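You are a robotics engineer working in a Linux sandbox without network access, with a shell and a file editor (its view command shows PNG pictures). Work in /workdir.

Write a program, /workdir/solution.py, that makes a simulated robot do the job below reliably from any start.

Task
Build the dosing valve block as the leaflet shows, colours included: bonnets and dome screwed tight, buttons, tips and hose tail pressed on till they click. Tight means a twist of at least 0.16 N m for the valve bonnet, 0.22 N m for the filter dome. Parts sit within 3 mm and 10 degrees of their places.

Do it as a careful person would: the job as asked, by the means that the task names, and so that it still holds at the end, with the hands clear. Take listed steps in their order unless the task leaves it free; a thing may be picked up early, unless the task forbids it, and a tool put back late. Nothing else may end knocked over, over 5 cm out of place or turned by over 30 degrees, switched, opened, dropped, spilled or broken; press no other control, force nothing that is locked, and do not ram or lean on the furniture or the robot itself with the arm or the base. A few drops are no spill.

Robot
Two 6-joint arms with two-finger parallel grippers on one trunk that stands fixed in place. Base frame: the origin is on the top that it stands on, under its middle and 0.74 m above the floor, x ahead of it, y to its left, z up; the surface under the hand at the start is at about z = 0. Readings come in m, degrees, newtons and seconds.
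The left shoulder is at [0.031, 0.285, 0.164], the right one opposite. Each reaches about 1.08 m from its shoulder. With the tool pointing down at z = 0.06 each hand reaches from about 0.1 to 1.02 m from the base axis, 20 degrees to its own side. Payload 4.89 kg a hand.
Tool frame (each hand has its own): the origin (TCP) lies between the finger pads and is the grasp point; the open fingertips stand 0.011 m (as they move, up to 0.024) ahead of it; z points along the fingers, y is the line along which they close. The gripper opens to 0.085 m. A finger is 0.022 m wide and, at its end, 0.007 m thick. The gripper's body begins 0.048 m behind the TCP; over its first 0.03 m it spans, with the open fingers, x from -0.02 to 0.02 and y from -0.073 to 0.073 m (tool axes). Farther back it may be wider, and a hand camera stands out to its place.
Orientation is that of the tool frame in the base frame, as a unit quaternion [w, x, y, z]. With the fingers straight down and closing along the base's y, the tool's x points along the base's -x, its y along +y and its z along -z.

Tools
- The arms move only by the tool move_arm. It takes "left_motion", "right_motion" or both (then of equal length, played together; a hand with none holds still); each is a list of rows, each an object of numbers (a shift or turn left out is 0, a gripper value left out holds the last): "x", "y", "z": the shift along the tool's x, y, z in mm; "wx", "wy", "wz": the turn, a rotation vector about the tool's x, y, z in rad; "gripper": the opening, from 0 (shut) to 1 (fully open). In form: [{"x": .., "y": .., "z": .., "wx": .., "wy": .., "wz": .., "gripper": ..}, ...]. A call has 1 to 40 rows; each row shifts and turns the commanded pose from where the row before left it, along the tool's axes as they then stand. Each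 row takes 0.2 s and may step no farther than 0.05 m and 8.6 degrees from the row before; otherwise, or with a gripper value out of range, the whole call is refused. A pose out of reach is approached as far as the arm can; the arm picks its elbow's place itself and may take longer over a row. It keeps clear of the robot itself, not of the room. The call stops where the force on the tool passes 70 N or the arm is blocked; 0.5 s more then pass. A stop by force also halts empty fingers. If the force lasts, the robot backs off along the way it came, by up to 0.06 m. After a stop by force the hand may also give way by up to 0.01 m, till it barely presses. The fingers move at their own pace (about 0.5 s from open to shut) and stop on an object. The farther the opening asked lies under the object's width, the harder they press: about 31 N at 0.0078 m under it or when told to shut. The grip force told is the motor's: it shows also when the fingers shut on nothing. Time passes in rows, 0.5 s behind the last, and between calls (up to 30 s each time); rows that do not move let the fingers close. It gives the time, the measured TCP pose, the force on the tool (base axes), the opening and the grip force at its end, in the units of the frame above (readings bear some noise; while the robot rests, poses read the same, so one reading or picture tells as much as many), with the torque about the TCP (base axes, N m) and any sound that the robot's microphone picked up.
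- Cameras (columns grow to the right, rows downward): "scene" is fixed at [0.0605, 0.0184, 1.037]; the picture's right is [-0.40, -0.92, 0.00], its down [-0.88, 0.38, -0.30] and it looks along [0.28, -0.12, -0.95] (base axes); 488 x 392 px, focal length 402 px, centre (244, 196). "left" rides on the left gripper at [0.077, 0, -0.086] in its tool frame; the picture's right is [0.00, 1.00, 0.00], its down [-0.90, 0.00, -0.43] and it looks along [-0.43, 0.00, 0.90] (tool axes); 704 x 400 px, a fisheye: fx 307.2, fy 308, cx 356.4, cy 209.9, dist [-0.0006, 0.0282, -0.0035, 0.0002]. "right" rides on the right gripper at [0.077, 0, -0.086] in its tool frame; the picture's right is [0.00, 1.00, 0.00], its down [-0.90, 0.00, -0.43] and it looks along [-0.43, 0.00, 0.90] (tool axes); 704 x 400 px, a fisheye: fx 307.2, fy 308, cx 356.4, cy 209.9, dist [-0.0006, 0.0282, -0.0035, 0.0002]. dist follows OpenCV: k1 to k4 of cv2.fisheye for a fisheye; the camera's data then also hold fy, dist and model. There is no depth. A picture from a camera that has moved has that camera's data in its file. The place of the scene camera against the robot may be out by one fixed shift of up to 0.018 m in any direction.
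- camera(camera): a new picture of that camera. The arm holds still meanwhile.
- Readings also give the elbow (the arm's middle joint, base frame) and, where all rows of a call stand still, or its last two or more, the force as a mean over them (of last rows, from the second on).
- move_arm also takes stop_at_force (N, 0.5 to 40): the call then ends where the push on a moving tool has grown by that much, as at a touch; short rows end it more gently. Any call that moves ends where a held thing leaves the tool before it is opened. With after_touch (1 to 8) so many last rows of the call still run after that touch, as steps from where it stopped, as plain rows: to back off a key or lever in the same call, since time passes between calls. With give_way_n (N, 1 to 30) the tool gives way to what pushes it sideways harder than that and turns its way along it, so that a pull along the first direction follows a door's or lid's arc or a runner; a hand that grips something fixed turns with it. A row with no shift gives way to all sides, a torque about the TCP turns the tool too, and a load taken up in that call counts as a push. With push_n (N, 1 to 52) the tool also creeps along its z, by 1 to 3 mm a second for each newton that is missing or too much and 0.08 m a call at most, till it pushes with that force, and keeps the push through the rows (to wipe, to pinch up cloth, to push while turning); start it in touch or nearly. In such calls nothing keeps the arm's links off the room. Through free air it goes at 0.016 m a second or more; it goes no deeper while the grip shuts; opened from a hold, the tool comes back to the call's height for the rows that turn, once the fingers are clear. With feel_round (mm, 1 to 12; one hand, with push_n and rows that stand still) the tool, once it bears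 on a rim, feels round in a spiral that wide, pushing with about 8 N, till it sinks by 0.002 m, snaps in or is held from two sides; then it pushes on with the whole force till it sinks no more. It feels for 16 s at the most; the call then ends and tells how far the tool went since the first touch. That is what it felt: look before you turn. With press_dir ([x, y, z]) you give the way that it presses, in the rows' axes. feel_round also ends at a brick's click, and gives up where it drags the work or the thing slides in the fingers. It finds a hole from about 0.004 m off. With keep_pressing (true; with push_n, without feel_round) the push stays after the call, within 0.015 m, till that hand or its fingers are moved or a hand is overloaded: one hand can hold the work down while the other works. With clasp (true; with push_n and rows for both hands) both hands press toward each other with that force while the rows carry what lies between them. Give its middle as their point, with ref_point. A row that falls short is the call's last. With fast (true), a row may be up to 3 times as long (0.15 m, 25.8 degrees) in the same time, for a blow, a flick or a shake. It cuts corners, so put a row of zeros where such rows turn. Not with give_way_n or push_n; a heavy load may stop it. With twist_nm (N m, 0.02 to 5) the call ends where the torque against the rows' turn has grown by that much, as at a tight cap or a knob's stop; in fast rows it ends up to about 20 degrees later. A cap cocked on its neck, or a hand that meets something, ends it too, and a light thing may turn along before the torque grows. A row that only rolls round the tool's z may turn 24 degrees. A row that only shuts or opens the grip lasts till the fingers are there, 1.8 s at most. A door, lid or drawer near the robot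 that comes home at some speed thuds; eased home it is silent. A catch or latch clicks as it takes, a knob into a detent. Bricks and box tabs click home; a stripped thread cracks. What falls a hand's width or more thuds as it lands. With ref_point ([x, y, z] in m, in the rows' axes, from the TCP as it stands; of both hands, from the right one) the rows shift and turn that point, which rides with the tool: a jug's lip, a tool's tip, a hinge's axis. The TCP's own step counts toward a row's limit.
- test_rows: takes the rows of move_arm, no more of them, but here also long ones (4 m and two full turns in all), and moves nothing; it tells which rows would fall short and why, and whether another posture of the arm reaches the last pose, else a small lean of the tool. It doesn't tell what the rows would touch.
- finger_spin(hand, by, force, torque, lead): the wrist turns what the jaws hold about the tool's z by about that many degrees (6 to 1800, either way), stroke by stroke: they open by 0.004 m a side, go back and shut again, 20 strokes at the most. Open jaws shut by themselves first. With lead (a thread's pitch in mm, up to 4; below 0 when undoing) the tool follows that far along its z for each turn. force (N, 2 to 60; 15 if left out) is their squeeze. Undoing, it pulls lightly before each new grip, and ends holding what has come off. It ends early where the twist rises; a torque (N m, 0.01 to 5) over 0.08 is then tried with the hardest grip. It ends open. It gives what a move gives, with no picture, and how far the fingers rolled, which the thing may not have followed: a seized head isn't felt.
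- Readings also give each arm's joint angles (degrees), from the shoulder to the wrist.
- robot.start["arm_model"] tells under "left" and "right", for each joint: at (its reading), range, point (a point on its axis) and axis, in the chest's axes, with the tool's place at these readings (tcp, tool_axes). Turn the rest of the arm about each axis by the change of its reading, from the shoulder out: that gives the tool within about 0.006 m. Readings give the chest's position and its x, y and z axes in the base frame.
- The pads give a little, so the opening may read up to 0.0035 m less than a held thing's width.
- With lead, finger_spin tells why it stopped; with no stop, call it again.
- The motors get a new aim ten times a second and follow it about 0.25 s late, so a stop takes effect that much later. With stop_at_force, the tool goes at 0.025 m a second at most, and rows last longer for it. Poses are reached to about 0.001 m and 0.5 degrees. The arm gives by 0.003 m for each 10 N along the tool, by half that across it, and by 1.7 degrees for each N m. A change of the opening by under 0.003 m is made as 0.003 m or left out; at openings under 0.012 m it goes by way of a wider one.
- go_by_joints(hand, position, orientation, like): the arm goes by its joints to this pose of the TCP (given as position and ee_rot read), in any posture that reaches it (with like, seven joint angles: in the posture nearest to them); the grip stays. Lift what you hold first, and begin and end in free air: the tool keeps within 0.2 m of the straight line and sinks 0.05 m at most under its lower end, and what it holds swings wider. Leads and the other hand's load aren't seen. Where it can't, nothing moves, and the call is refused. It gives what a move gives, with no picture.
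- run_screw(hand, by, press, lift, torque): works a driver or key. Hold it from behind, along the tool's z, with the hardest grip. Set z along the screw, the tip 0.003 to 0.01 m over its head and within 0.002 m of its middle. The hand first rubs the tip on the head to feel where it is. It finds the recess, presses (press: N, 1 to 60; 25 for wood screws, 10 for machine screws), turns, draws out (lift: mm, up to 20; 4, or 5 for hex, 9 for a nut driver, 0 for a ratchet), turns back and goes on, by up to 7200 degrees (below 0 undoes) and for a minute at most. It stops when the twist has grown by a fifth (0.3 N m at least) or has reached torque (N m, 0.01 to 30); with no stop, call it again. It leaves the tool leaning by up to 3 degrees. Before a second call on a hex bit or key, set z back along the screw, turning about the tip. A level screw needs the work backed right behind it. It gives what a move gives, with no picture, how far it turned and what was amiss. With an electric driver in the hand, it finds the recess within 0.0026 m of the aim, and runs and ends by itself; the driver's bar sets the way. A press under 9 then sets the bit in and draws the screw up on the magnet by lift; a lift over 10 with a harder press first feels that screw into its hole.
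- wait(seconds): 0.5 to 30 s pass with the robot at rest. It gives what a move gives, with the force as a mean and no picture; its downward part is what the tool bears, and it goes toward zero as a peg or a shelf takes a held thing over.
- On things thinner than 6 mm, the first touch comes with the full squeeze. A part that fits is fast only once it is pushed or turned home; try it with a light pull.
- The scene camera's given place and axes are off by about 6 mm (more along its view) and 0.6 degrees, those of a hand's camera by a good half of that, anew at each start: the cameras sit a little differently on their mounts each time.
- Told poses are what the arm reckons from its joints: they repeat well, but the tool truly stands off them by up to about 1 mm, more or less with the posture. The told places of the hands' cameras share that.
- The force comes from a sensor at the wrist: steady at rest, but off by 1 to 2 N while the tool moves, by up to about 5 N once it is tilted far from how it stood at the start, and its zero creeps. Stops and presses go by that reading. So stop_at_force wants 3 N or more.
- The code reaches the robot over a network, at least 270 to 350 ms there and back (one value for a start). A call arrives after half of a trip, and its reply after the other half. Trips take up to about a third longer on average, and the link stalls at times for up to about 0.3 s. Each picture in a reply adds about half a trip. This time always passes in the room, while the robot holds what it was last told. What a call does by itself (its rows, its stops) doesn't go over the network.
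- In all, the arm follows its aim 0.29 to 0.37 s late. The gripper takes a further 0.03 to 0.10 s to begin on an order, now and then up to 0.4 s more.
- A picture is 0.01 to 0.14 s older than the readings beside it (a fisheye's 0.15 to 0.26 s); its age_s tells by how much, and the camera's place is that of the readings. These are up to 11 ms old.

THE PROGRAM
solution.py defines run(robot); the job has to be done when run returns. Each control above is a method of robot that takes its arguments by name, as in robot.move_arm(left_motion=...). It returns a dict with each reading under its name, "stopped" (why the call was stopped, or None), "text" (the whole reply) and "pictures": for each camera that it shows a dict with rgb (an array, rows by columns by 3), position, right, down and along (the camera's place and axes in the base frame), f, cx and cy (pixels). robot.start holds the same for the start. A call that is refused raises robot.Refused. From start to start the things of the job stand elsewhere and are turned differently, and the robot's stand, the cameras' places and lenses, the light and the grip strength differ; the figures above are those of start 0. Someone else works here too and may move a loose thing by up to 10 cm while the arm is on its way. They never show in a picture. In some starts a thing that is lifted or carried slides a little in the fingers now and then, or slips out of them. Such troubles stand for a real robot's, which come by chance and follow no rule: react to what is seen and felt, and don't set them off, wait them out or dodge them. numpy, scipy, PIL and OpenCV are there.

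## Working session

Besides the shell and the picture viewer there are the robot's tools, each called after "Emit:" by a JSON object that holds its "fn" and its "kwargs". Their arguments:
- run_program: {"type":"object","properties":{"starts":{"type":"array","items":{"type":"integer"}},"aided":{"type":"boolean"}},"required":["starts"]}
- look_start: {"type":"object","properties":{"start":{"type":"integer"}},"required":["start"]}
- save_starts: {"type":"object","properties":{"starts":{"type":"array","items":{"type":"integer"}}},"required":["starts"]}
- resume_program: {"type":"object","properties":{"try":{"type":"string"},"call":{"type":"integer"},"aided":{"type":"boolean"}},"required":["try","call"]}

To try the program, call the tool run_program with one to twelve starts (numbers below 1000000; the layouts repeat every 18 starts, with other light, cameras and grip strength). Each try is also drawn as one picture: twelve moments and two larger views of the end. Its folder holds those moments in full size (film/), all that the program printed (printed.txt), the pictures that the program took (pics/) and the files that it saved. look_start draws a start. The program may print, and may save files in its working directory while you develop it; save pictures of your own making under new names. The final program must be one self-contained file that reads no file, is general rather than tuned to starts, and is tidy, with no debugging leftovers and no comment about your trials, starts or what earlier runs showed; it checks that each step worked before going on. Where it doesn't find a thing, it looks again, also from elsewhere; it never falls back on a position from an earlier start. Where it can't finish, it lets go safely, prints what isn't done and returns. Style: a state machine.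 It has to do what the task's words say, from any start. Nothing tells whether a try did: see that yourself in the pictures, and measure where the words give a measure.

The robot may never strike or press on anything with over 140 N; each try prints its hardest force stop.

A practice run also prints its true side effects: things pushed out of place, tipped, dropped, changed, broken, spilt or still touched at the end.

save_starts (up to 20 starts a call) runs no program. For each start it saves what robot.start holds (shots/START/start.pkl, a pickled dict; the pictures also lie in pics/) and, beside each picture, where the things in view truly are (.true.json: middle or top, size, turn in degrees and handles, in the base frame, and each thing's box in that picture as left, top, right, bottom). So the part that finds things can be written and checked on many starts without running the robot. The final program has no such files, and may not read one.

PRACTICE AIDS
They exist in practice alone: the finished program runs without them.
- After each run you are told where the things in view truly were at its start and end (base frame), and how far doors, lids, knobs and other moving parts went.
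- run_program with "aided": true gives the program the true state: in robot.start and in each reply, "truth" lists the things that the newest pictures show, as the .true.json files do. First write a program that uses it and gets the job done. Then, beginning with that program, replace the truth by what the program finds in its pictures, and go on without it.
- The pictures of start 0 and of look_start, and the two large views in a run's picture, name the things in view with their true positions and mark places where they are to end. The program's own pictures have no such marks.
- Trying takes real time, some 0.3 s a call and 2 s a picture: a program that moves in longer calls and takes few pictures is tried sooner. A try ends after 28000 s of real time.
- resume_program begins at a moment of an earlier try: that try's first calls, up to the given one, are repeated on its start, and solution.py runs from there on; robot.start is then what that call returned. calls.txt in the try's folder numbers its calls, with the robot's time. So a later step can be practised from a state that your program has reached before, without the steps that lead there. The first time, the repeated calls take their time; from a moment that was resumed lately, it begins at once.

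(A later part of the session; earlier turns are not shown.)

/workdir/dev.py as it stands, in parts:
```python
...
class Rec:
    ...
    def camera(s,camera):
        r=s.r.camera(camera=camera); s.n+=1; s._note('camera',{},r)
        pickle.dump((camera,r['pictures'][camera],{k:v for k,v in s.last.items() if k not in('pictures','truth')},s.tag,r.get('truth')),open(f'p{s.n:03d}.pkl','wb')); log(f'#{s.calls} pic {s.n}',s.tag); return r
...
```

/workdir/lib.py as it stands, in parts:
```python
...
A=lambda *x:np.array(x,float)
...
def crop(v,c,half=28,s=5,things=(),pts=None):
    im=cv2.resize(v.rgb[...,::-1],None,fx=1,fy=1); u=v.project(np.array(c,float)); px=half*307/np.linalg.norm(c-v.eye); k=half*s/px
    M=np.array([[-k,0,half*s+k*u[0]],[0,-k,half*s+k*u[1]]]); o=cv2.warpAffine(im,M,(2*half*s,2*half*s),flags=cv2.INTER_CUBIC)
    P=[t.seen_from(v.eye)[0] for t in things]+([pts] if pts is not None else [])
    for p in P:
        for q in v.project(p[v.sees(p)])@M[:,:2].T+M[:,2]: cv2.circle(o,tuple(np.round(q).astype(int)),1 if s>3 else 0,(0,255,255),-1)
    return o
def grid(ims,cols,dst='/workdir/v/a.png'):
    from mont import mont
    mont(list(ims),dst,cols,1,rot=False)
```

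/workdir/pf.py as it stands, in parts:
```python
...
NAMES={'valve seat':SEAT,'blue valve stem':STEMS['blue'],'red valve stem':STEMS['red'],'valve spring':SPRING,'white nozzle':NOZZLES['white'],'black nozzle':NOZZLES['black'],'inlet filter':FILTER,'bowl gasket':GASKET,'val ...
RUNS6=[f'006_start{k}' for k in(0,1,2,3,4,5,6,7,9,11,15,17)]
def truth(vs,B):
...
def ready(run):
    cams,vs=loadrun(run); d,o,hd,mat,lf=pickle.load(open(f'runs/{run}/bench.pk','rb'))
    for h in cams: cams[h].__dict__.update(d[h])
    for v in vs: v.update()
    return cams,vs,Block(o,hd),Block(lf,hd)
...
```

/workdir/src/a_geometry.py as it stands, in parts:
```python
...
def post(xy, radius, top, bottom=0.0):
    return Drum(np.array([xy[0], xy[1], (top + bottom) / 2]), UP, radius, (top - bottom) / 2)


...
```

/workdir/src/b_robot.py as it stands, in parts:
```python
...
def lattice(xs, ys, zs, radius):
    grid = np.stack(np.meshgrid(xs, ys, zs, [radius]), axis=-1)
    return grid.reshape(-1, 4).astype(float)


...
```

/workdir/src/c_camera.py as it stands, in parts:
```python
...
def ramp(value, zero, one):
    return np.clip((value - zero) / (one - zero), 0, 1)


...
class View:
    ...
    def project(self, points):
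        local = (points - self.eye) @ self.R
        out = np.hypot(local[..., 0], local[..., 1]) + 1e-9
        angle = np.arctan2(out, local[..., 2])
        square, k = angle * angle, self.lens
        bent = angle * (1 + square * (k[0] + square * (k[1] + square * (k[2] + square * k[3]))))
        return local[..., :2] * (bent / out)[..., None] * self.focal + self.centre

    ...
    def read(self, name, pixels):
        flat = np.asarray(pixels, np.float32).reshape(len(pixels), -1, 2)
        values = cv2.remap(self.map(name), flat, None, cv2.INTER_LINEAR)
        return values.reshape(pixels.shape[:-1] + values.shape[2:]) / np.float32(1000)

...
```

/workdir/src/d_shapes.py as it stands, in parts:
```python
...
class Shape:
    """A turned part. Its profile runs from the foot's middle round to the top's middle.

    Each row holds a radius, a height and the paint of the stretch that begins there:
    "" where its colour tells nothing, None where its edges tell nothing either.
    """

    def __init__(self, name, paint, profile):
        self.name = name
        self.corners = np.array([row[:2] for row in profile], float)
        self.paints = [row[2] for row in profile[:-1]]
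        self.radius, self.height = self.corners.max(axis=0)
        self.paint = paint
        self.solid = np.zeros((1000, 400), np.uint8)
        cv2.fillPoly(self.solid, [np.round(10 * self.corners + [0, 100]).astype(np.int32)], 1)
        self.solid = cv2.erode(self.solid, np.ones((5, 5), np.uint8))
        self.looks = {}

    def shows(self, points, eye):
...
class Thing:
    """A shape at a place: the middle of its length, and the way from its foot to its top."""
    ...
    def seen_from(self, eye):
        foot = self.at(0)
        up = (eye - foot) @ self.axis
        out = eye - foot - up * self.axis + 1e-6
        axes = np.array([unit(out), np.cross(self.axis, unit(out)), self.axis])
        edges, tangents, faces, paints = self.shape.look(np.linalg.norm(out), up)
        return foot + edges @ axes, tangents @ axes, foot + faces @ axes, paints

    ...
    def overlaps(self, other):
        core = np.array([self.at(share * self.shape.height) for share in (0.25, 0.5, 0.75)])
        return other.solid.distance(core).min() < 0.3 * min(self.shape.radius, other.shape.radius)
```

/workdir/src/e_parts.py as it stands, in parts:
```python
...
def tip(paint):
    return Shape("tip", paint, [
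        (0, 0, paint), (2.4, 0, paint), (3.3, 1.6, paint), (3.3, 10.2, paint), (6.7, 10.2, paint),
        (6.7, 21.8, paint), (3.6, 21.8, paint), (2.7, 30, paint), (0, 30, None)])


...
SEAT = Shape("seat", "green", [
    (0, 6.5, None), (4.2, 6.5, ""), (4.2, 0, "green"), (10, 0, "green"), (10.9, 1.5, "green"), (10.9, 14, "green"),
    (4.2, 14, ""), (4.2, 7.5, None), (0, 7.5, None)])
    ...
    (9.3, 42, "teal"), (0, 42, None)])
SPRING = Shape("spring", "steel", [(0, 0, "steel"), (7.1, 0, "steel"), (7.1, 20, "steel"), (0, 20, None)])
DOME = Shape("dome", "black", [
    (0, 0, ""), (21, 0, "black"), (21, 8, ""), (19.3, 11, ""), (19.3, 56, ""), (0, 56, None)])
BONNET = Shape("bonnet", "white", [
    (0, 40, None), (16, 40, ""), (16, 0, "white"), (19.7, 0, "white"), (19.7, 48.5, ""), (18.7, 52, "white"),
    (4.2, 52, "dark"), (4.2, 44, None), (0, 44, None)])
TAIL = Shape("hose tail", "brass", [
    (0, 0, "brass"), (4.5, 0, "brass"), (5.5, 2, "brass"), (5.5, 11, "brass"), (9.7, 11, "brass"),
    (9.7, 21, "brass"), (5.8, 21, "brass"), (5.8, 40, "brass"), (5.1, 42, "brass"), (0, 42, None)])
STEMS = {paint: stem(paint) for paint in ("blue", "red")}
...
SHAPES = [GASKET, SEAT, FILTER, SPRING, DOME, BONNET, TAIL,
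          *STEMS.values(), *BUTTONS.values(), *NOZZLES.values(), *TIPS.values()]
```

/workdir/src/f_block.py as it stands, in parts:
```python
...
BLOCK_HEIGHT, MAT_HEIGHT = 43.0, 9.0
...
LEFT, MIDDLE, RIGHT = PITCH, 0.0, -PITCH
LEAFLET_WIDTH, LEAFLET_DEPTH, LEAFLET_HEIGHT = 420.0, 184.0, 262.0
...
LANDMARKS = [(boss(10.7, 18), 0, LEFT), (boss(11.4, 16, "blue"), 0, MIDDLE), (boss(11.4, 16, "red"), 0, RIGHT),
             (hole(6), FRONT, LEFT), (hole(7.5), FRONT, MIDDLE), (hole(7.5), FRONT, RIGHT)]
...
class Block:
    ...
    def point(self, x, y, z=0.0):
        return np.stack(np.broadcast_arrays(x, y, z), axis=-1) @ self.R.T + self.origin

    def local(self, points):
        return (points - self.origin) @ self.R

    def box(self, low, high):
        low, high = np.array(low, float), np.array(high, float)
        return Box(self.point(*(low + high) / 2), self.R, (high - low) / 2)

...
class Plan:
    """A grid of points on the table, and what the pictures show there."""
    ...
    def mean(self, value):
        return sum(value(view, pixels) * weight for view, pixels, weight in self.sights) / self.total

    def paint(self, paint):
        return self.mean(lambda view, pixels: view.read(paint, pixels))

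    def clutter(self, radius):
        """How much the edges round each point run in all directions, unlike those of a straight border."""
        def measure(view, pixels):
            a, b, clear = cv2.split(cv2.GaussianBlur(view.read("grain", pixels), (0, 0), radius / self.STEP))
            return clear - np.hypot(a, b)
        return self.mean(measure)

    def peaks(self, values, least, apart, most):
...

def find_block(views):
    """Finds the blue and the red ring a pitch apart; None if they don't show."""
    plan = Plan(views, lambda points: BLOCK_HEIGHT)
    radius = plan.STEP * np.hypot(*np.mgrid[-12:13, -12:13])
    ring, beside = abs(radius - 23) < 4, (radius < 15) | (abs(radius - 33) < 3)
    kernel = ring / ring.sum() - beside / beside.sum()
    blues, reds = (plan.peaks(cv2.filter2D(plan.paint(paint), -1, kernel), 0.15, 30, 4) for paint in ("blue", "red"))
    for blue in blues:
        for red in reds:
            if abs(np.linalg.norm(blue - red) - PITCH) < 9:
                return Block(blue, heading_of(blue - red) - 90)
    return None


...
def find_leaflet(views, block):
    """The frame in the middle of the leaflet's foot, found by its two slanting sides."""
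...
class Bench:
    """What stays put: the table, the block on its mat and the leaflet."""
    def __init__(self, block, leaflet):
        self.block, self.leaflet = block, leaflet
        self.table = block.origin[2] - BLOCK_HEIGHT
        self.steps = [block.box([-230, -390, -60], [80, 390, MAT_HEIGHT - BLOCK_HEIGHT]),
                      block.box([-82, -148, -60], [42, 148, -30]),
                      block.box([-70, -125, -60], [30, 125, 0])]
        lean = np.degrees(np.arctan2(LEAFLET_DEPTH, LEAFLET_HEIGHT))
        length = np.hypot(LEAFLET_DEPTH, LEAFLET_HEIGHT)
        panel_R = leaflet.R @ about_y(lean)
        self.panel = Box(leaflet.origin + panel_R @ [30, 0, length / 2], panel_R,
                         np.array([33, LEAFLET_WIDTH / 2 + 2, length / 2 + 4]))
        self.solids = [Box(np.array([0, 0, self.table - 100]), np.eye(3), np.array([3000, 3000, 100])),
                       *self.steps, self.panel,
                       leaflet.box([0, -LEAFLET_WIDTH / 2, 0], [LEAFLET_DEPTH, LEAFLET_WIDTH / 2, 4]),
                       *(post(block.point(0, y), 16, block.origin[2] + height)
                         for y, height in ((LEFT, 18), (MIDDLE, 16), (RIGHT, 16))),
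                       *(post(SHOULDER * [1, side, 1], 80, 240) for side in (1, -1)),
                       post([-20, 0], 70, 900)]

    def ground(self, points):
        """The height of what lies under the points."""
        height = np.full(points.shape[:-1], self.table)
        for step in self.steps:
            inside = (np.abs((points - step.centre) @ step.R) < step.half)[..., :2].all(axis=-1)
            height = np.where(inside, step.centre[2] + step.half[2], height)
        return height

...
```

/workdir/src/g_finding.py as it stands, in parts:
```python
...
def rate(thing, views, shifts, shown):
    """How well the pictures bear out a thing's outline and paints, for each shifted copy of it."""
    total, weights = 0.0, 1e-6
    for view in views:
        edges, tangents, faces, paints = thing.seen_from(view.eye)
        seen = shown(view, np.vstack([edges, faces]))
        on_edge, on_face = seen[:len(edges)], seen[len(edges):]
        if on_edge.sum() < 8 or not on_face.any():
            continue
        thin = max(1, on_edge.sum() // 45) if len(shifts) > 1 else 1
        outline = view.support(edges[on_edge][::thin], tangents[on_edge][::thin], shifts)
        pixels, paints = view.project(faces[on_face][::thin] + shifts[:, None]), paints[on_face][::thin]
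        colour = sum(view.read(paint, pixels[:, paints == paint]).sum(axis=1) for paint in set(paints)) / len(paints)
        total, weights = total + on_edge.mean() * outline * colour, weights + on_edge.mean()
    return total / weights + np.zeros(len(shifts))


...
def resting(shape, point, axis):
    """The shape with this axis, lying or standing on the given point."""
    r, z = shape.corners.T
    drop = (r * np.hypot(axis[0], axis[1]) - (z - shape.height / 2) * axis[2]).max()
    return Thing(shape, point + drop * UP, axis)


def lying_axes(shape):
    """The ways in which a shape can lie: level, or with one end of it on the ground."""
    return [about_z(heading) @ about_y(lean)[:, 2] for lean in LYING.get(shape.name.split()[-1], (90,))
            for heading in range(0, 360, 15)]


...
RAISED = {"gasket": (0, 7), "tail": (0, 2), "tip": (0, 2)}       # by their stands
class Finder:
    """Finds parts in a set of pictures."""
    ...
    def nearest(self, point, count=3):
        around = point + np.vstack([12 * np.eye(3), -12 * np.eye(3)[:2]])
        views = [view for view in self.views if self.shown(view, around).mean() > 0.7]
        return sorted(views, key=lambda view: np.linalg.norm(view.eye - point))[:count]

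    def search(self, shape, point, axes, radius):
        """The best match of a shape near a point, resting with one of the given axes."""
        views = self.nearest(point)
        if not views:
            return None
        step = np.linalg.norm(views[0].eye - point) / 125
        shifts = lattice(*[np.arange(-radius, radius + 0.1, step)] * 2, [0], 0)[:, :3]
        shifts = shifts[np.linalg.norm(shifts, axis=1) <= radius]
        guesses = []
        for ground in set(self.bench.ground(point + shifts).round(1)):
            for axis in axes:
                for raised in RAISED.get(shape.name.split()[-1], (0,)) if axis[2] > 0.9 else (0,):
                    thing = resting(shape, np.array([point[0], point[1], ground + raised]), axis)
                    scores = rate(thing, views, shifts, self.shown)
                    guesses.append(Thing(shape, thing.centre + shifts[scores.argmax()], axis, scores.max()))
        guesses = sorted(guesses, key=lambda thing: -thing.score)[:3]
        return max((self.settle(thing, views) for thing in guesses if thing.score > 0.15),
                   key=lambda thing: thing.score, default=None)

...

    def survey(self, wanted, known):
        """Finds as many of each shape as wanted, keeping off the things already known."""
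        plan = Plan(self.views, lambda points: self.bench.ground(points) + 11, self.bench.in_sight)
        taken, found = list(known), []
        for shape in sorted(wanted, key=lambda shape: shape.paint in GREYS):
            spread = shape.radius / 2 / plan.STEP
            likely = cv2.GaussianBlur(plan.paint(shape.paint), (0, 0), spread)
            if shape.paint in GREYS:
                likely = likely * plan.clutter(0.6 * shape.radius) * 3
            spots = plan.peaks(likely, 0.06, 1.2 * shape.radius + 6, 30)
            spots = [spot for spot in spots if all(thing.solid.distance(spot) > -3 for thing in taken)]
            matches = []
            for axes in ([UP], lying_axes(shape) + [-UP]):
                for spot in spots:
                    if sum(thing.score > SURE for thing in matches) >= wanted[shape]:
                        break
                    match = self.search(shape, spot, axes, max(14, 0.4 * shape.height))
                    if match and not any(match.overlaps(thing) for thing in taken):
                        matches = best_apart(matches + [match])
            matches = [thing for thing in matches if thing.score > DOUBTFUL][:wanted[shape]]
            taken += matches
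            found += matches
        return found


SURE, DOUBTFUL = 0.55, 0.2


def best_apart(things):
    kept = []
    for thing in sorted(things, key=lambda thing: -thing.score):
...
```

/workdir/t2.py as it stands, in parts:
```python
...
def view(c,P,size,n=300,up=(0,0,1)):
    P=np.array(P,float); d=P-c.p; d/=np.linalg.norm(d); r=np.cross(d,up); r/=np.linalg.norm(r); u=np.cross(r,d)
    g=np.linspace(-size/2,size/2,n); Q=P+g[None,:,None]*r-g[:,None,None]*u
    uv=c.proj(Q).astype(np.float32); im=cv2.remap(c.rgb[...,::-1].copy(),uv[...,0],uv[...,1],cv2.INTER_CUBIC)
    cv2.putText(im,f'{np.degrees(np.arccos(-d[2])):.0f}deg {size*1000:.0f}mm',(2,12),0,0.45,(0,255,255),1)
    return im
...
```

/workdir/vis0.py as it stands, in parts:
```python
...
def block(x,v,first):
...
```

```bash
cd /workdir && python - <<'E'
s=open('src/d_shapes.py').read()
s=s.replace('''    "" where its colour tells nothing, None where its edges tell nothing either.
    """

    def __init__(self, name, paint, profile):
        self.name = name
''','''    "" where its colour tells nothing, None where its edges tell nothing either.
    par is the share of its outline that a picture usually bears out.
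    """

    def __init__(self, name, paint, profile, par=0.7):
        self.name, self.par = name, par
''')
open('src/d_shapes.py','w').write(s)

s=open('src/f_block.py').read()
s=s.replace('''    def clutter(self, radius):
        """How much the edges round each point run in all directions, unlike those of a straight border."""
        def measure(view, pixels):
            a, b, clear = cv2.split(cv2.GaussianBlur(view.read("grain", pixels), (0, 0), radius / self.STEP))
            return clear - np.hypot(a, b)
        return self.mean(measure)
''','''    def clutter(self):
        """How much the edges round each point run in all directions, unlike those of a straight border."""
        def measure(view, pixels):
            a, b, clear = cv2.split(cv2.GaussianBlur(view.read("grain", pixels), (0, 0), 5 / self.STEP))
            return clear - np.hypot(a, b)
        clutter = self.mean(measure)
        return clutter - cv2.medianBlur(np.uint8(255 * clutter.clip(0, 1)), 41) / 255
''')
s=s.replace('''def find_block(views):''','''class Relief:
    """Things of one height that stand on the marked cells of a plan."""

    centre, reach = np.zeros(3), np.inf

    def __init__(self, plan, cells, top):
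        self.corner, self.top = plan.points[0, 0, :2], top
        self.away = Plan.STEP * (ndimage.distance_transform_edt(~cells) - 0.5) if cells.any() else 999.0 + cells

    def distance(self, points):
        cells = np.moveaxis(points[..., :2] - self.corner, -1, 0) / Plan.STEP
        away = ndimage.map_coordinates(self.away, cells.reshape(2, -1), order=1, mode="nearest")
        return np.hypot(np.maximum(away.reshape(cells.shape[1:]), 0), np.maximum(points[..., 2] - self.top, 0))


def find_block(views):''')
s=s.replace('''    def ground(self, points):''','''    def find_props(self, views):
        """Notes the parts' wooden stands, and what is larger and warm in colour, as things to keep off."""
        plan = Plan(views, lambda points: self.ground(points) + 11, self.in_sight)
        warm = ndimage.binary_fill_holes(np.maximum(plan.paint("wood"), plan.paint("orange")) > 0.4)
        on_mat = self.ground(plan.points) > self.table
        large = ndimage.binary_opening(warm & ~on_mat, np.ones((9, 9)))
        self.stands = Relief(plan, warm & on_mat, self.table + MAT_HEIGHT + 13)
        self.bystanders = Relief(plan, ndimage.binary_dilation(large, iterations=3), self.table + 95)

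    def open_ground(self, points):
        """Which points lie where a part may be found."""
        x, y, _ = np.moveaxis(self.block.local(points), -1, 0)
        free = (x < 230) & (abs(y) < 500) & (self.bystanders.distance(points) > 5)
        for solid in self.fixtures:
            free &= solid.distance(points) > 5
        return free

    def ground(self, points):''')
s=s.replace('''        self.solids = [Box(np.array([0, 0, self.table - 100]), np.eye(3), np.array([3000, 3000, 100])),
                       *self.steps, self.panel,
                       leaflet.box([0, -LEAFLET_WIDTH / 2, 0], [LEAFLET_DEPTH, LEAFLET_WIDTH / 2, 4]),
                       *(post(block.point(0, y), 16, block.origin[2] + height)
                         for y, height in ((LEFT, 18), (MIDDLE, 16), (RIGHT, 16))),
                       *(post(SHOULDER * [1, side, 1], 80, 240) for side in (1, -1)),
                       post([-20, 0], 70, 900)]
''','''        self.top = Box(np.array([0, 0, self.table - 100]), np.eye(3), np.array([3000, 3000, 100]))
        self.fixtures = [self.panel, leaflet.box([0, -LEAFLET_WIDTH / 2, 0], [LEAFLET_DEPTH, LEAFLET_WIDTH / 2, 10]),
                         *(post(block.point(0, y), 16, block.origin[2] + height)
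                           for y, height in ((LEFT, 18), (MIDDLE, 16), (RIGHT, 16))),
                         *(post(SHOULDER * [1, side, 1], 80, 240) for side in (1, -1)),
                         post([-20, 0], 70, 900)]
        self.stands = self.bystanders = None

    @property
    def solids(self):
        return [self.top, *self.steps, *self.fixtures, self.stands, self.bystanders]
''')
open('src/f_block.py','w').write(s)

s=open('src/g_finding.py').read()
s=s.replace("    return total / weights + np.zeros(len(shifts))","    return total / weights / thing.shape.par + np.zeros(len(shifts))")
s=s.replace("shape.name.split()[-1]","shape.name").replace('"tail"','"hose tail"')
s=s.replace("if thing.score > 0.15)","if thing.score > 0.25)")
i=s.index('    def survey(self')
s=s[:i]+'''    def survey(self, wanted, known):
        """Finds as many of each shape as wanted, keeping off the things already known."""
        plan = Plan(self.views, lambda points: self.bench.ground(points) + 11, self.bench.in_sight)
        free, clutter = self.bench.open_ground(plan.points), plan.clutter()
        matches = []
        for upright in (True, False):
            for shape in sorted(wanted, key=lambda shape: shape.paint in GREYS):
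                likely = cv2.GaussianBlur(plan.paint(shape.paint), (0, 0), shape.radius / 2 / plan.STEP)
                if shape.paint in GREYS:
                    likely = clutter * (0.7 + likely)
                for spot in plan.peaks(likely * free, 0.06, 0.7 * shape.radius + 10, 60):
                    sure = [thing for thing in matches if thing.score > SURE]
                    if not upright and sum(thing.shape is shape for thing in sure) >= wanted[shape]:
                        break
                    if any(thing.solid.distance(spot) < (-2 if shape.paint in HUES else 3) for thing in known + sure):
                        continue
                    match = self.search(shape, spot, [UP] if upright else [-UP, *lying_axes(shape)],
                                        max(14, 0.5 * shape.height))
                    if match and self.bench.open_ground(match.centre) and not any(map(match.overlaps, known)):
                        matches.append(match)
        found = []
        for match in sorted(matches, key=lambda thing: -thing.score):
            if (match.score > DOUBTFUL and not any(map(match.overlaps, found))
                    and sum(thing.shape is match.shape for thing in found) < wanted[match.shape]):
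                found.append(match)
        return found


SURE, DOUBTFUL = 0.8, 0.3
'''
open('src/g_finding.py','w').write(s)
s=open('src/e_parts.py').read()
s=s.replace('(7.1, 20, "steel"), (0, 20, None)])','(7.1, 20, "steel"), (0, 20, None)], par=0.4)')
s=s.replace('(2.7, 30, paint), (0, 30, None)])','(2.7, 30, paint), (0, 30, None)], par=0.5)')
s=s.replace('(5.1, 42, "brass"), (0, 42, None)])','(5.1, 42, "brass"), (0, 42, None)], par=0.5)')
open('src/e_parts.py','w').write(s)
E
cat > t10.py <<'E'
from pf import *
import collections
W=collections.Counter({s:2 if s in(SEAT,SPRING,BONNET) else 1 for s in SHAPES})
SC=collections.defaultdict(list); nm=lambda s:s.paint+' '+s.name
for run in (RUNS6 if len(sys.argv)<2 else [f'006_start{k}' for k in sys.argv[1:]]):
    cams,vs,b,lf=ready(run); S=[v for v in vs if v.tag=='survey']; t0=time.time(); lf=find_leaflet([v for v in S if v.eye[0]>300],b); t1=time.time(); be=Bench(b,lf); be.find_props(S)
    F=Finder(be,S).survey(W,[]); TT=truth(vs,b.origin.round()); out=[]
    for t in TT:
        m=[f for f in F if f.shape is t.shape and np.linalg.norm(f.centre-t.centre)<12]
        if not m: out.append(f'MISS {nm(t.shape)} {t.centre} {t.tilt}'); continue
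        f=m[0]; f.ok=1; e=np.linalg.norm(f.centre-t.centre); SC[nm(t.shape)+('' if t.tilt<10 else ' L')].append(f.score)
        if e>2.5 or abs(min(f.lean,180-f.lean)-min(t.tilt,180-t.tilt))>8 or (t.tilt<10 and f.lean>10): out.append(f'{nm(t.shape)} e{e:.1f} lean {f.lean:.0f}/{t.tilt} s{f.score:.2f}')
    out+=[f'FALSE {nm(f.shape)} {b.local(f.centre).round()} {f.lean:.0f} s{f.score:.2f}' for f in F if not hasattr(f,'ok')]
    print(run[4:],'t %.1f %.1f'%(t1-t0,time.time()-t1),'; '.join(out),flush=True)
    for v in vs: v.maps={}
print('; '.join('%s %.2f-%.2f-%.2f'%(k,min(v),np.median(v),max(v)) for k,v in sorted(SC.items())))
E
export OMP_NUM_THREADS=1 OPENBLAS_NUM_THREADS=1; (python t10.py 0 1 2 3 4 5 > v/o1.txt 2>&1 &); python t10.py 6 7 9 11 15 17; sleep 10; cat v/o1.txt
```

```text
start6 t 0.4 12.9 green seat e3.7 lean 18/37 s0.79; MISS steel spring [ 465. -375.   19.] 0; MISS white bonnet [442.  97.  29.] 90; FALSE steel spring [ -64. -112.  -20.] 0 s1.43
start7 t 0.3 26.8 MISS steel spring [ 415. -375.   19.] 0; MISS white bonnet [498. 149.  19.] 90; FALSE steel spring [-53. -88.   7.] 9 s0.97; FALSE white bonnet [ -57. -111.  -10.] 5 s0.37
start9 t 0.3 36.7 MISS steel spring [ 465. -375.   19.] 0; FALSE steel spring [-54. -87.   8.] 12 s1.09
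start11 t 0.3 15.0 MISS steel spring [ 465. -375.   19.] 0; FALSE steel spring [-53.  -1.   9.] 7 s0.89
start15 t 0.3 17.2 MISS steel spring [ 465. -375.   19.] 0; white bonnet e10.7 lean 0/90 s0.30; FALSE steel spring [ -63. -116.  -20.] 3 s2.14
start17 t 0.3 27.0 MISS steel spring [476. 251.  19.] 0; MISS black dome [435. 355.  37.] 0; FALSE steel spring [-53. -91.   9.] 9 s0.92; FALSE black dome [ -56. -425.  -15.] 180 s0.75
black dome 0.81-0.85-1.01; black nozzle 0.78-1.02-1.06; blue button 1.28-1.30-1.32; blue stem 0.85-1.02-1.11; brass hose tail 0.74-0.83-1.24; green seat 1.07-1.21-1.25; green seat L 0.79-0.79-0.79; orange gasket 1.30-1.33-1.33; purple tip L 0.49-0.82-0.88; red button 1.26-1.28-1.34; red stem 0.92-0.95-1.01; steel spring 0.86-0.97-1.17; teal filter 0.98-1.06-1.09; teal filter L 0.85-0.85-0.85; white bonnet 1.15-1.22-1.27; white bonnet L 0.30-1.04-1.13; white nozzle 0.84-0.96-1.21; white nozzle L 0.61-0.61-0.61; yellow tip 1.21-1.36-1.52
start0 t 0.4 14.4 MISS steel spring [494. -81.  19.] 0; MISS steel spring [ 465. -375.   19.] 0; FALSE steel spring [ -64. -117.  -20.] 8 s2.06; FALSE steel spring [-53.  -1.   9.] 5 s0.89
start1 t 0.3 12.5 MISS steel spring [494. 199.  19.] 0; MISS steel spring [ 465. -325.   19.] 0; FALSE steel spring [-54. -90.  11.] 8 s1.18; FALSE steel spring [-53.  -2.   9.] 12 s0.90
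start2 t 0.3 45.2 MISS steel spring [ 465. -375.   19.] 0; white bonnet e3.4 lean 92/90 s0.67; FALSE steel spring [-52.  -0.  10.] 0 s0.94
start3 t 0.4 21.1 MISS steel spring [ 465. -375.   19.] 0; teal filter e2.6 lean 1/0 s1.00; FALSE steel spring [-53.  -0.   8.] 6 s1.19
start4 t 0.3 28.5 MISS steel spring [ 465. -275.   19.] 0; MISS white bonnet [553. 309.  20.] 90; MISS black dome [435. 355.  37.] 0; FALSE white bonnet [ 12. 351. -12.] 176 s0.85; FALSE steel spring [-52. -91.   9.] 6 s0.80; FALSE black dome [ -51. -106.   -1.] 3 s0.51
```

```bash
cd /workdir && cat > t17.py <<'E'
from pf import *
ims=[]
for k,name in [a.split(':') for a in sys.argv[1:]]:
    cams,vs,b,lf=ready(f'006_start{k}'); TT=truth(vs,b.origin.round()); S=[v for v in vs if v.tag=='survey']; lf=find_leaflet([v for v in S if v.eye[0]>300],b); be=Bench(b,lf); be.find_props(S)
    for t in TT:
        if (name=='bonnet' and t.tilt<10) or t.shape.name!=name: continue
        F=Finder(be,S); f=F.search(t.shape,t.centre,lying_axes(t.shape) if t.tilt>10 else [UP],20); h=60
        print(k,name,f and (f.centre,f.axis,f.score,be.open_ground(f.centre)),t.centre,t.tilt,[(v.n,[np.round(A(*u['centre'])*1000) for u in v.truth if NAMES.get(u['name']) is t.shape and u['tilt']>10]) for v in F.nearest(t.centre)])
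        for v in F.nearest(t.centre):
            ims.append(cv2.resize(crop(v,t.centre,h,4,[f] if f else []),(280,280),interpolation=cv2.INTER_AREA))
grid(ims,6)
E
python t17.py 4:bonnet 6:bonnet 7:bonnet 15:bonnet 4:dome 17:dome
```

```text
4 bonnet (array([553.22, 308.59,  18.8 ]), array([ 0.23, -0.97, -0.02]), 0.6191002127336053, np.True_) [553. 309.  20.] 90 [(15, [array([553., 309.,  20.])]), (20, [array([553., 309.,  20.])]), (19, [array([553., 309.,  20.])])]
6 bonnet (array([442.27,  97.07,  28.55]), array([ 0.51, -0.86, -0.02]), 0.9904583197352602, np.True_) [442.  97.  29.] 90 [(22, [array([442.,  97.,  29.])]), (6, [array([442.,  97.,  29.])]), (17, [array([442.,  97.,  29.])])]
7 bonnet (array([498.12, 149.21,  18.53]), array([0.91, 0.42, 0.  ]), 0.6945704591041597, np.True_) [498. 149.  19.] 90 [(18, [array([498., 149.,  19.])]), (13, [array([498., 149.,  19.])]), (14, [array([498., 149.,  19.])])]
15 bonnet (array([394.2 , 152.78,  28.86]), array([ 0.74, -0.67,  0.  ]), 1.0951210177054955, np.True_) [394. 153.  29.] 90 [(20, [array([394., 153.,  29.])]), (19, [array([394., 153.,  29.])]), (15, [array([394., 153.,  29.])])]
4 dome (array([434.68, 354.4 ,  36.82]), array([-0.01, -0.02,  1.  ]), 0.6819791717519924, np.True_) [435. 355.  37.] 0 [(15, []), (20, []), (19, [])]
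17 dome (array([434.98, 356.02,  36.74]), array([-0.02, -0.02,  1.  ]), 0.6520533499508008, np.True_) [435. 355.  37.] 0 [(15, []), (20, []), (19, [])]
```

View /workdir/v/a.png

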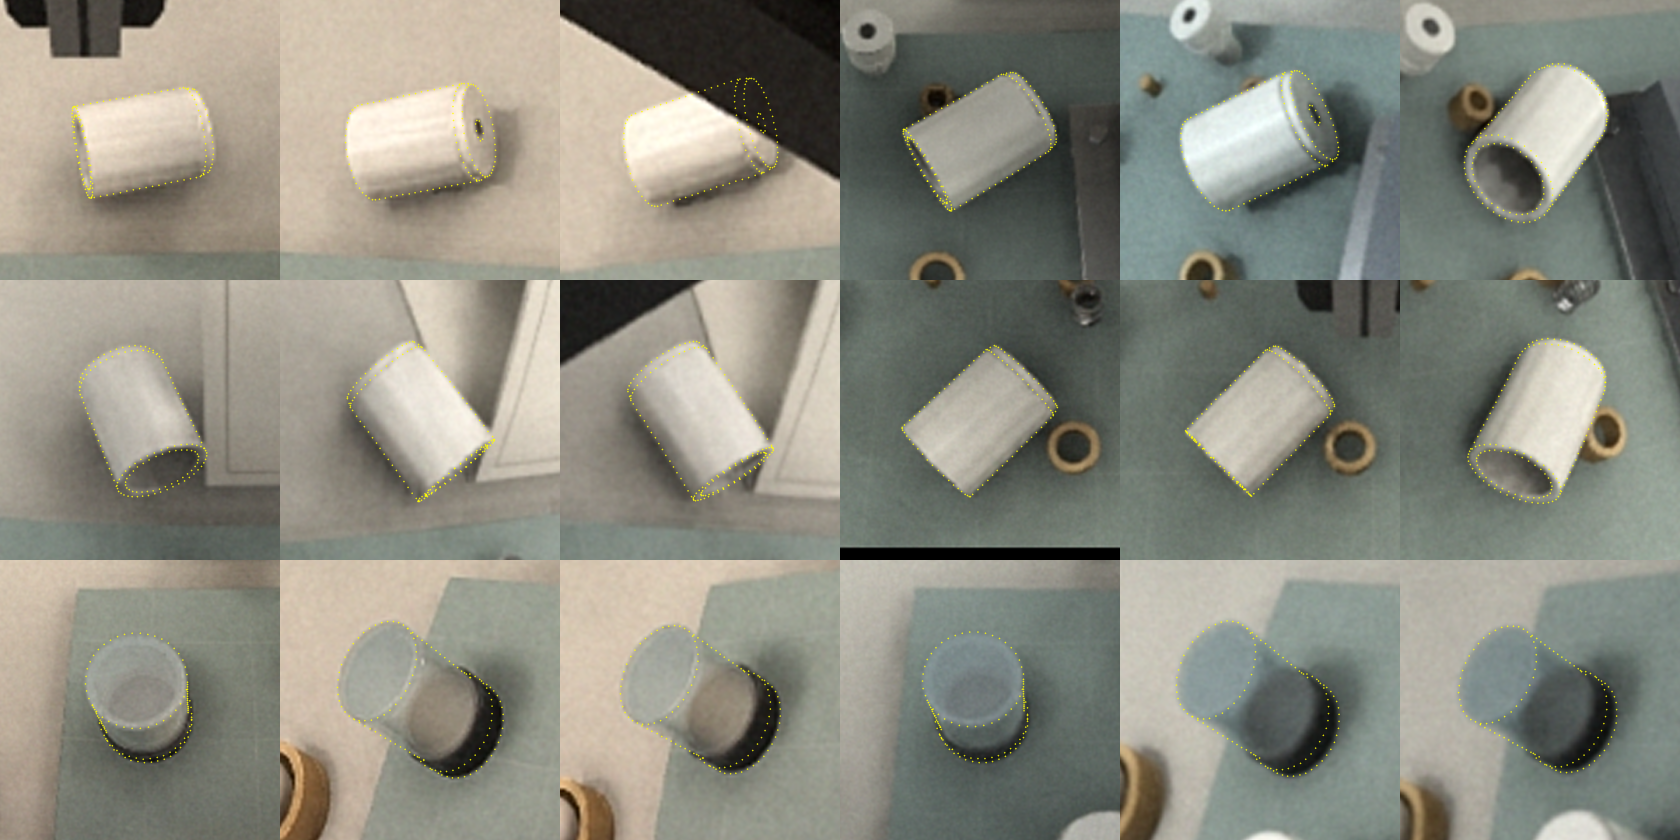

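```bash
cd /workdir && cat > t18.py <<'E'
from pf import *
def col(v,P):
    l=np.log(v.read('tone',v.project(P))**2)-v.camera.white; o=l@OPPONENTS.T
    return o
for run in RUNS6:
    cams,vs,b,lf=ready(run); TT=truth(vs,b.origin.round()); S=[v for v in vs if v.tag=='survey']; be=Bench(b,lf); F=Finder(be,S); out=[]
    for t in TT:
        if t.shape in(BONNET,NOZZLES['white'],NOZZLES['black'],DOME) and t.tilt<5:
            L=[]
            for v in F.nearest(t.centre):
                e,tn,fa,pa=t.seen_from(v.eye)
                if t.shape is DOME: L.append(col(v,t.at(56)+lattice([-8,0,8],[-8,0,8],[0],0)[:,:3]))
                else: L.append(col(v,fa[pa==t.shape.paint]))
            L=np.vstack(L); out.append('%s %s'%(t.shape.name[:3]+t.shape.paint[0],np.percentile(L[:,2],[15,50,85]).round(1))+(str(np.median(L[:,:2],0)) if t.shape is DOME else ''))
    p=b.point(-200,lattice([0],np.arange(-350,350,50),[0],0)[:,1],-34); M=np.array([col(F.nearest(q)[0],q[None])[0] for q in p])
    print(run[4:],*out,'mat',np.percentile(M[:,2],[15,50,85]).round(1),np.median(M[:,:2],0))
    for v in vs: v.maps={}
E
python t18.py
```

```text
start0 nozw [0.4 0.6 0.8] nozb [-1.  -0.6 -0.4] bonw [0.2 0.6 0.7] domb [0.3 0.4 0.4][-0.05  0.01] mat [0.3 0.3 0.4] [-0.02  0.06]
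start1 nozw [0.4 0.7 1. ] nozb [-1.  -0.7 -0.3] bonw [0.6 0.8 0.9] bonw [0.2 0.6 0.8] domb [0.4 0.5 0.6][-0.05  0.02] mat [0.1 0.3 0.5] [-0.02  0.05]
start2 nozw [0.6 0.8 1. ] nozb [-1.1 -0.6 -0.5] bonw [0.1 0.6 0.8] domb [0.5 0.5 0.6][-0.04  0.01] mat [0.3 0.4 0.6] [0.   0.05]
start3 nozw [0.4 0.8 1. ] nozb [-0.9 -0.5 -0.3] bonw [0.3 0.7 0.8] domb [0.4 0.4 0.5][-0.05  0.02] mat [0.3 0.3 0.5] [-0.02  0.06]
start4 nozw [0.2 0.4 0.6] nozb [-0.9 -0.7 -0.3] bonw [0.3 0.7 0.8] domb [0.4 0.5 0.6][-0.04  0.02] mat [0.5 0.6 0.7] [0.07 0.1 ]
start5 nozw [0.4 0.6 0.8] nozb [-1.  -0.6 -0.4] bonw [0.2 0.6 0.7] domb [0.3 0.5 0.5][-0.05  0.02] mat [0.3 0.3 0.4] [-0.01  0.05]
start6 nozw [0.2 0.5 0.8] nozb [-1.  -0.6 -0.4] bonw [0.2 0.6 0.8] domb [0.3 0.4 0.5][-0.06  0.02] mat [0.3 0.4 0.5] [-0.02  0.06]
start7 nozw [0.5 0.8 0.9] nozb [-0.9 -0.5 -0.2] bonw [0.3 0.5 0.8] domb [0.3 0.4 0.4][-0.04  0.01] mat [0.2 0.3 0.4] [-0.01  0.05]
start9 nozb [-1.1 -0.7 -0.4] bonw [0.1 0.6 0.6] domb [0.3 0.4 0.4][-0.05  0.01] mat [0.3 0.4 0.4] [-0.02  0.06]
start11 nozw [0.2 0.4 0.8] nozb [-1.  -0.6 -0.5] bonw [0.1 0.6 0.7] domb [0.3 0.4 0.4][-0.04  0.02] mat [0.3 0.4 0.6] [-0.01  0.06]
start15 nozw [0.2 0.5 0.8] nozb [-1.  -0.6 -0.4] bonw [0.2 0.6 0.8] domb [0.4 0.5 0.5][-0.04  0.02] mat [0.3 0.4 0.5] [-0.01  0.05]
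start17 nozw [0.3 0.7 0.9] nozb [-0.9 -0.6 -0.3] bonw [0.4 0.7 1. ] bonw [0.3 0.7 0.7] domb [0.4 0.5 0.6][-0.05  0.02] mat [0.3 0.3 0.4] [-0.01  0.06]/workdir/t18.py:3: RuntimeWarning: divide by zero encountered in log
  l=np.log(v.read('tone',v.project(P))**2)-v.camera.white; o=l@OPPONENTS.T
/workdir/t18.py:3: RuntimeWarning: invalid value encountered in matmul
  l=np.log(v.read('tone',v.project(P))**2)-v.camera.white; o=l@OPPONENTS.T
```

```bash
cd /workdir && python - <<'E'
s=open('src/f_block.py').read()
s=s.replace('''        for solid in self.fixtures:
            free &= solid.distance(points) > 5
        return free
''','''        for _, mark_x, mark_y in LANDMARKS:
            free &= np.hypot(x - mark_x, y - mark_y) > 12
        for solid in self.fixtures:
            free &= solid.distance(points) > 5
        return free
''')
open('src/f_block.py','w').write(s)
s=open('src/g_finding.py').read()
s=s.replace("    total, weights = 0.0, 1e-6\n","    total, weights = 0.0, 0.0\n")
s=s.replace("    return total / weights / thing.shape.par + np.zeros(len(shifts))","    return total / max(weights, 0.5 * len(views)) / thing.shape.par + np.zeros(len(shifts))")
i=s.index('        step = np.linalg.norm(views[0].eye - point) / 125'); j=s.index('        guesses = sorted(')
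s=s[:i]+'''        step = np.linalg.norm(views[0].eye - point) / 125
        disc = lattice(*[np.arange(-radius, radius + 0.1, step)] * 2, [0], 0)[:, :3]
        disc = disc[np.linalg.norm(disc, axis=1) <= radius]
        grounds = self.bench.ground(point + disc)
        guesses = []
        for ground in set(grounds):
            shifts = disc[grounds == ground]
            for axis in axes:
                for raised in RAISED.get(shape.name, (0,)) if axis[2] > 0.9 else (0,):
                    thing = resting(shape, np.array([point[0], point[1], ground + raised]), axis)
                    scores = rate(thing, views, shifts, self.shown)
                    guesses.append(Thing(shape, thing.centre + shifts[scores.argmax()], axis, scores.max()))
'''+s[j:]
i=s.index('    def survey(self')
s=s[:i]+'''    def survey(self, wanted, known):
        """Finds as many of each shape as wanted, keeping off the things already known."""
        plan = Plan(self.views, lambda points: self.bench.ground(points) + 11, self.bench.in_sight)
        free, clutter = self.bench.open_ground(plan.points), plan.clutter()
        matches = []
        for upright in (True, False):
            for shape in sorted(wanted, key=lambda shape: shape.paint in GREYS):
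                likely = cv2.GaussianBlur(plan.paint(shape.paint), (0, 0), shape.radius / 2 / plan.STEP)
                if shape.paint in GREYS:
                    likely = clutter * (0.7 + likely) * (upright | (self.bench.stands.away > 6))
                    for thing in known + [match for match in matches if match.score > SURE]:
                        likely *= thing.solid.distance(plan.points) > 8
                radius = max(14, (0.7 if shape.paint in GREYS else 0.4) * shape.height)
                for spot in plan.peaks(likely * free, 0.06, 0.7 * shape.radius + 10, 50 if upright else 20):
                    sure = [match for match in matches if match.score > SURE]
                    if not upright and sum(match.shape is shape for match in sure) >= wanted[shape]:
                        break
                    if any(thing.solid.distance(spot) < 0 for thing in known + sure):
                        continue
                    match = self.search(shape, spot, [UP] if upright else [-UP, *lying_axes(shape)], radius)
                    if match and self.bench.open_ground(match.centre) and not any(map(match.overlaps, known)):
                        matches.append(match)
        found = []
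        for match in sorted(matches, key=self.promise, reverse=True):
            if (match.score > DOUBTFUL and not any(map(match.overlaps, found))
                    and sum(thing.shape is match.shape for thing in found) < wanted[match.shape]):
                found.append(match)
        return found

    def promise(self, match):
        """A match's score, less for what is rare: a part on its head, or on the block."""
        on_block = self.bench.ground(match.centre) > self.bench.table + MAT_HEIGHT + 1
        return match.score * (1 - match.lean / 500) * (0.6 if on_block else 1)


SURE, DOUBTFUL = 0.8, 0.3
'''
open('src/g_finding.py','w').write(s)
s=open('src/e_parts.py').read()
s=s.replace('(19.3, 56, ""), (0, 56, None)])','(19.3, 56, ""), (0, 56, None)], par=0.55)')
open('src/e_parts.py','w').write(s)
E
export OMP_NUM_THREADS=1 OPENBLAS_NUM_THREADS=1; (python t10.py 0 1 2 3 4 5 > v/o1.txt 2>&1 &); python t10.py 6 7 9 11 15 17; sleep 10; cat v/o1.txt
```

```text
start6 t 0.4 13.9 green seat e3.5 lean 18/37 s0.79; MISS white bonnet [442.  97.  29.] 90
start7 t 0.3 23.1 steel spring e2.8 lean 5/0 s0.61; MISS white bonnet [498. 149.  19.] 90
start9 t 0.3 24.3 white bonnet e7.5 lean 6/90 s0.37
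start11 t 0.3 14.2 teal filter e4.0 lean 89/90 s0.37; white bonnet e10.6 lean 0/90 s0.35
start15 t 0.4 18.2 MISS white bonnet [394. 153.  29.] 90
start17 t 0.3 13.3 MISS steel spring [476. 251.  19.] 0; FALSE steel spring [-40. 211. -26.] 10 s0.66
black dome 0.82-0.99-1.19; black nozzle 0.78-1.02-1.06; blue button 1.28-1.30-1.32; blue stem 0.85-1.02-1.11; brass hose tail 0.74-0.82-1.24; green seat 1.07-1.21-1.25; green seat L 0.79-0.79-0.79; orange gasket 1.29-1.33-1.33; purple tip L 0.49-0.81-0.87; red button 1.26-1.28-1.34; red stem 0.92-0.95-1.01; steel spring 0.61-0.88-1.16; teal filter 0.98-1.06-1.09; teal filter L 0.37-0.37-0.37; white bonnet 1.15-1.22-1.27; white bonnet L 0.35-0.36-0.37; white nozzle 0.84-0.96-1.21; white nozzle L 0.60-0.60-0.60; yellow tip 1.21-1.36-1.52
start0 t 0.4 12.3 white bonnet e8.9 lean 0/90 s0.34
start1 t 0.3 17.1 
start2 t 0.3 23.2 
start3 t 0.3 13.7 steel spring e1.9 lean 10/0 s0.94; MISS white bonnet [398. 166.  29.] 90; FALSE white bonnet [-31. 252.  -8.] 0 s0.33
start4 t 0.3 13.5 MISS white bonnet [553. 309.  20.] 90; FALSE white bonnet [-148. -410.  -17.] 0 s0.34
start5 t 0.4 12.9 MISS steel spring [497.  83.  19.] 0; MISS white bonnet [553. 174.  20.] 90; FALSE steel spring [-41. 210. -24.] 0 s0.73
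black dome 0.95-1.02-1.15; black nozzle 0.88-0.98-1.08; blue button 1.27-1.30-1.33; blue stem 0.92-1.06-1.08; brass hose tail 0.77-0.87-1.24; green seat 0.90-1.20-1.22; orange gasket 1.23-1.33-1.33; purple tip L 0.72-0.84-1.02; red button 1.22-1.28-1.32; red stem 0.84-0.91-0.96; steel spring 0.48-0.83-1.00; teal filter 0.81-1.07-1.13; white bonnet 1.17-1.22-1.28; white bonnet L 0.34-0.57-0.79; white nozzle 1.19-1.22-1.25; yellow tip 1.15-1.34-1.41
```

```bash
cd /workdir && cat > t19.py <<'E'
from pf import *
import collections
W=collections.Counter({s:2 if s in(SEAT,SPRING,BONNET) else 1 for s in SHAPES})
k,name=sys.argv[1].split(':')
cams,vs,b,lf=ready(f'006_start{k}'); S=[v for v in vs if v.tag=='survey']; lf=find_leaflet([v for v in S if v.eye[0]>300],b); be=Bench(b,lf); be.find_props(S)
old=Finder.search; TT=[t for t in truth(vs,b.origin.round()) if t.shape.name==name]; print([t.centre for t in TT])
def search(s,shape,point,axes,radius):
    m=old(s,shape,point,axes,radius)
    if shape.name==name and (len(axes)>1 or min(np.linalg.norm(point-t.centre) for t in TT)<50): print(len(axes),point,m and (m.centre,m.axis,round(m.score,2)))
    return m
Finder.search=search
Finder(be,S).survey(W,[])
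E
python t19.py 3:bonnet; python t19.py 5:spring
```

```text
[array([398., 166.,  29.]), array([ 365., -395.,   35.])]
1 [ 369. -408.   20.] (array([ 364.87, -395.16,   34.58]), array([-0.,  0.,  1.]), 1.24)
1 [384. 135.  20.] (array([399.76, 158.63,  35.05]), array([-0., -0.,  1.]), 0.32)
1 [378. 177.  20.] (array([392.61, 156.62,  34.79]), array([-0.,  0.,  1.]), 0.33)
1 [ 345. -399.   20.] (array([ 365.17, -395.27,   34.56]), array([-0.,  0.,  1.]), 1.19)
1 [402. 147.  20.] (array([400.11, 158.86,  34.99]), array([-0., -0.,  1.]), 0.32)
1 [405. 123.  20.] (array([400.39, 159.02,  35.11]), array([-0.,  0.,  1.]), 0.31)
1 [423. 153.  20.] (array([395.74, 171.3 ,  34.93]), array([ 0., -0.,  1.]), 0.3)
1 [ 360. -375.   20.] (array([ 364.87, -395.15,   34.59]), array([-0.,  0.,  1.]), 1.24)
1 [405. 189.  20.] (array([403.7 , 160.08,  35.03]), array([0., 0., 1.]), 0.3)
[array([497.,  83.,  19.]), array([ 465., -375.,   19.])]
1 [ 468.   -375.     19.87] (array([ 464.82, -374.73,   18.82]), array([0., 0., 1.]), 0.99)
1 [498.    81.    19.87] (array([496.12,  82.55,  18.76]), array([-0.,  0.,  1.]), 0.63)
1 [ 456.   -372.     19.87] (array([ 464.83, -374.92,   18.77]), array([ 0., -0.,  1.]), 1.0)
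1 [489.    72.    19.87] (array([496.42,  82.84,  18.7 ]), array([-0.,  0.,  1.]), 0.62)
1 [ 465.   -363.     19.87] (array([ 464.75, -374.95,   18.76]), array([-0.,  0.,  1.]), 0.87)
1 [465.   117.    19.87] None
1 [495.    93.    19.87] (array([496.84,  83.01,  19.  ]), array([-0., -0.,  1.]), 0.56)
1 [507.    90.    10.87] (array([496.81,  83.01,  19.01]), array([-0., -0.,  1.]), 0.56)
1 [486.    84.    19.87] (array([496.08,  82.52,  18.86]), array([-0.,  0.,  1.]), 0.63)
1 [ 465.   -387.     19.87] (array([ 464.82, -374.84,   18.79]), array([0., 0., 1.]), 0.99)
1 [468.   105.    19.87] None
```

```bash
cd /workdir && python - <<'E'
s=open('src/g_finding.py').read()
s=s.replace("on_edge.mean() * outline * colour,","on_edge.mean() * outline * ramp(colour, 0.25, 0.9),")
s=s.replace("        total, weights = total + on_edge.mean() * outline * ramp(colour, 0.25, 0.9), weights + on_edge.mean()\n","        total += on_edge.mean() * outline * ramp(colour, 0.25, 0.9)\n        weights += on_edge.mean()\n")
s=s.replace("                        matches.append(match)\n","                        matches = [other for other in matches if not match.beats(other)]\n                        matches += [] if any(other.beats(match) for other in matches) else [match]\n")
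s=s.replace("if any(thing.solid.distance(spot) < 0 for thing in known + sure):","if any(thing.solid.distance(spot) < (8 if thing.shape is shape else 0) for thing in known + sure):")
open('src/g_finding.py','w').write(s)
s=open('src/d_shapes.py').read()
s+='''
    def beats(self, other):
        """Whether this is the better of two matches of the same part."""
        return other.shape is self.shape and self.score >= other.score and self.overlaps(other)
'''
open('src/d_shapes.py','w').write(s)
E
export OMP_NUM_THREADS=1 OPENBLAS_NUM_THREADS=1; (python t10.py 0 1 2 3 4 5 > v/o1.txt 2>&1 &); python t10.py 6 7 9 11 15 17; sleep 10; cat v/o1.txt
```

```text
start6 t 0.3 23.5 steel spring e1.1 lean 175/0 s1.20; green seat e3.5 lean 18/37 s0.81; steel spring e0.7 lean 180/0 s0.73
start7 t 0.3 28.4 steel spring e2.8 lean 5/0 s0.45
start9 t 0.3 28.3 brass hose tail e2.9 lean 0/0 s0.67
start11 t 0.3 23.5 teal filter e4.0 lean 89/90 s0.33; brass hose tail e3.2 lean 0/0 s0.70
start15 t 0.4 19.3 
start17 t 0.4 10.3 teal filter e2.7 lean 7/0 s1.16
black dome 0.84-1.01-1.21; black nozzle 0.74-1.10-1.12; blue button 1.33-1.35-1.36; blue stem 0.87-1.09-1.15; brass hose tail 0.62-0.72-1.31; green seat 1.17-1.25-1.28; green seat L 0.81-0.81-0.81; orange gasket 1.35-1.36-1.37; purple tip L 0.49-0.88-0.96; red button 1.32-1.33-1.37; red stem 0.98-1.02-1.06; steel spring 0.45-0.85-1.20; teal filter 1.09-1.11-1.16; teal filter L 0.33-0.33-0.33; white bonnet 1.16-1.23-1.28; white bonnet L 0.72-1.04-1.11; white nozzle 0.92-1.04-1.27; white nozzle L 0.61-0.61-0.61; yellow tip 1.28-1.36-1.55
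start0 t 0.3 15.1 
start1 t 0.4 13.9 
start2 t 0.4 15.1 purple tip e10.3 lean 4/90 s0.83; brass hose tail e2.7 lean 0/0 s0.64
start3 t 0.3 20.3 
start4 t 0.3 21.1 
start5 t 0.3 20.9 
black dome 0.92-1.03-1.21; black nozzle 0.98-1.04-1.14; blue button 1.33-1.33-1.36; blue stem 1.01-1.11-1.12; brass hose tail 0.64-0.75-1.29; green seat 0.91-1.22-1.26; orange gasket 1.31-1.36-1.37; purple tip L 0.78-0.83-1.11; red button 1.30-1.32-1.35; red stem 0.90-0.99-1.03; steel spring 0.36-0.81-1.02; teal filter 0.84-1.15-1.24; white bonnet 1.19-1.23-1.29; white bonnet L 0.64-0.82-1.07; white nozzle 1.21-1.28-1.31; yellow tip 1.23-1.36-1.42
```

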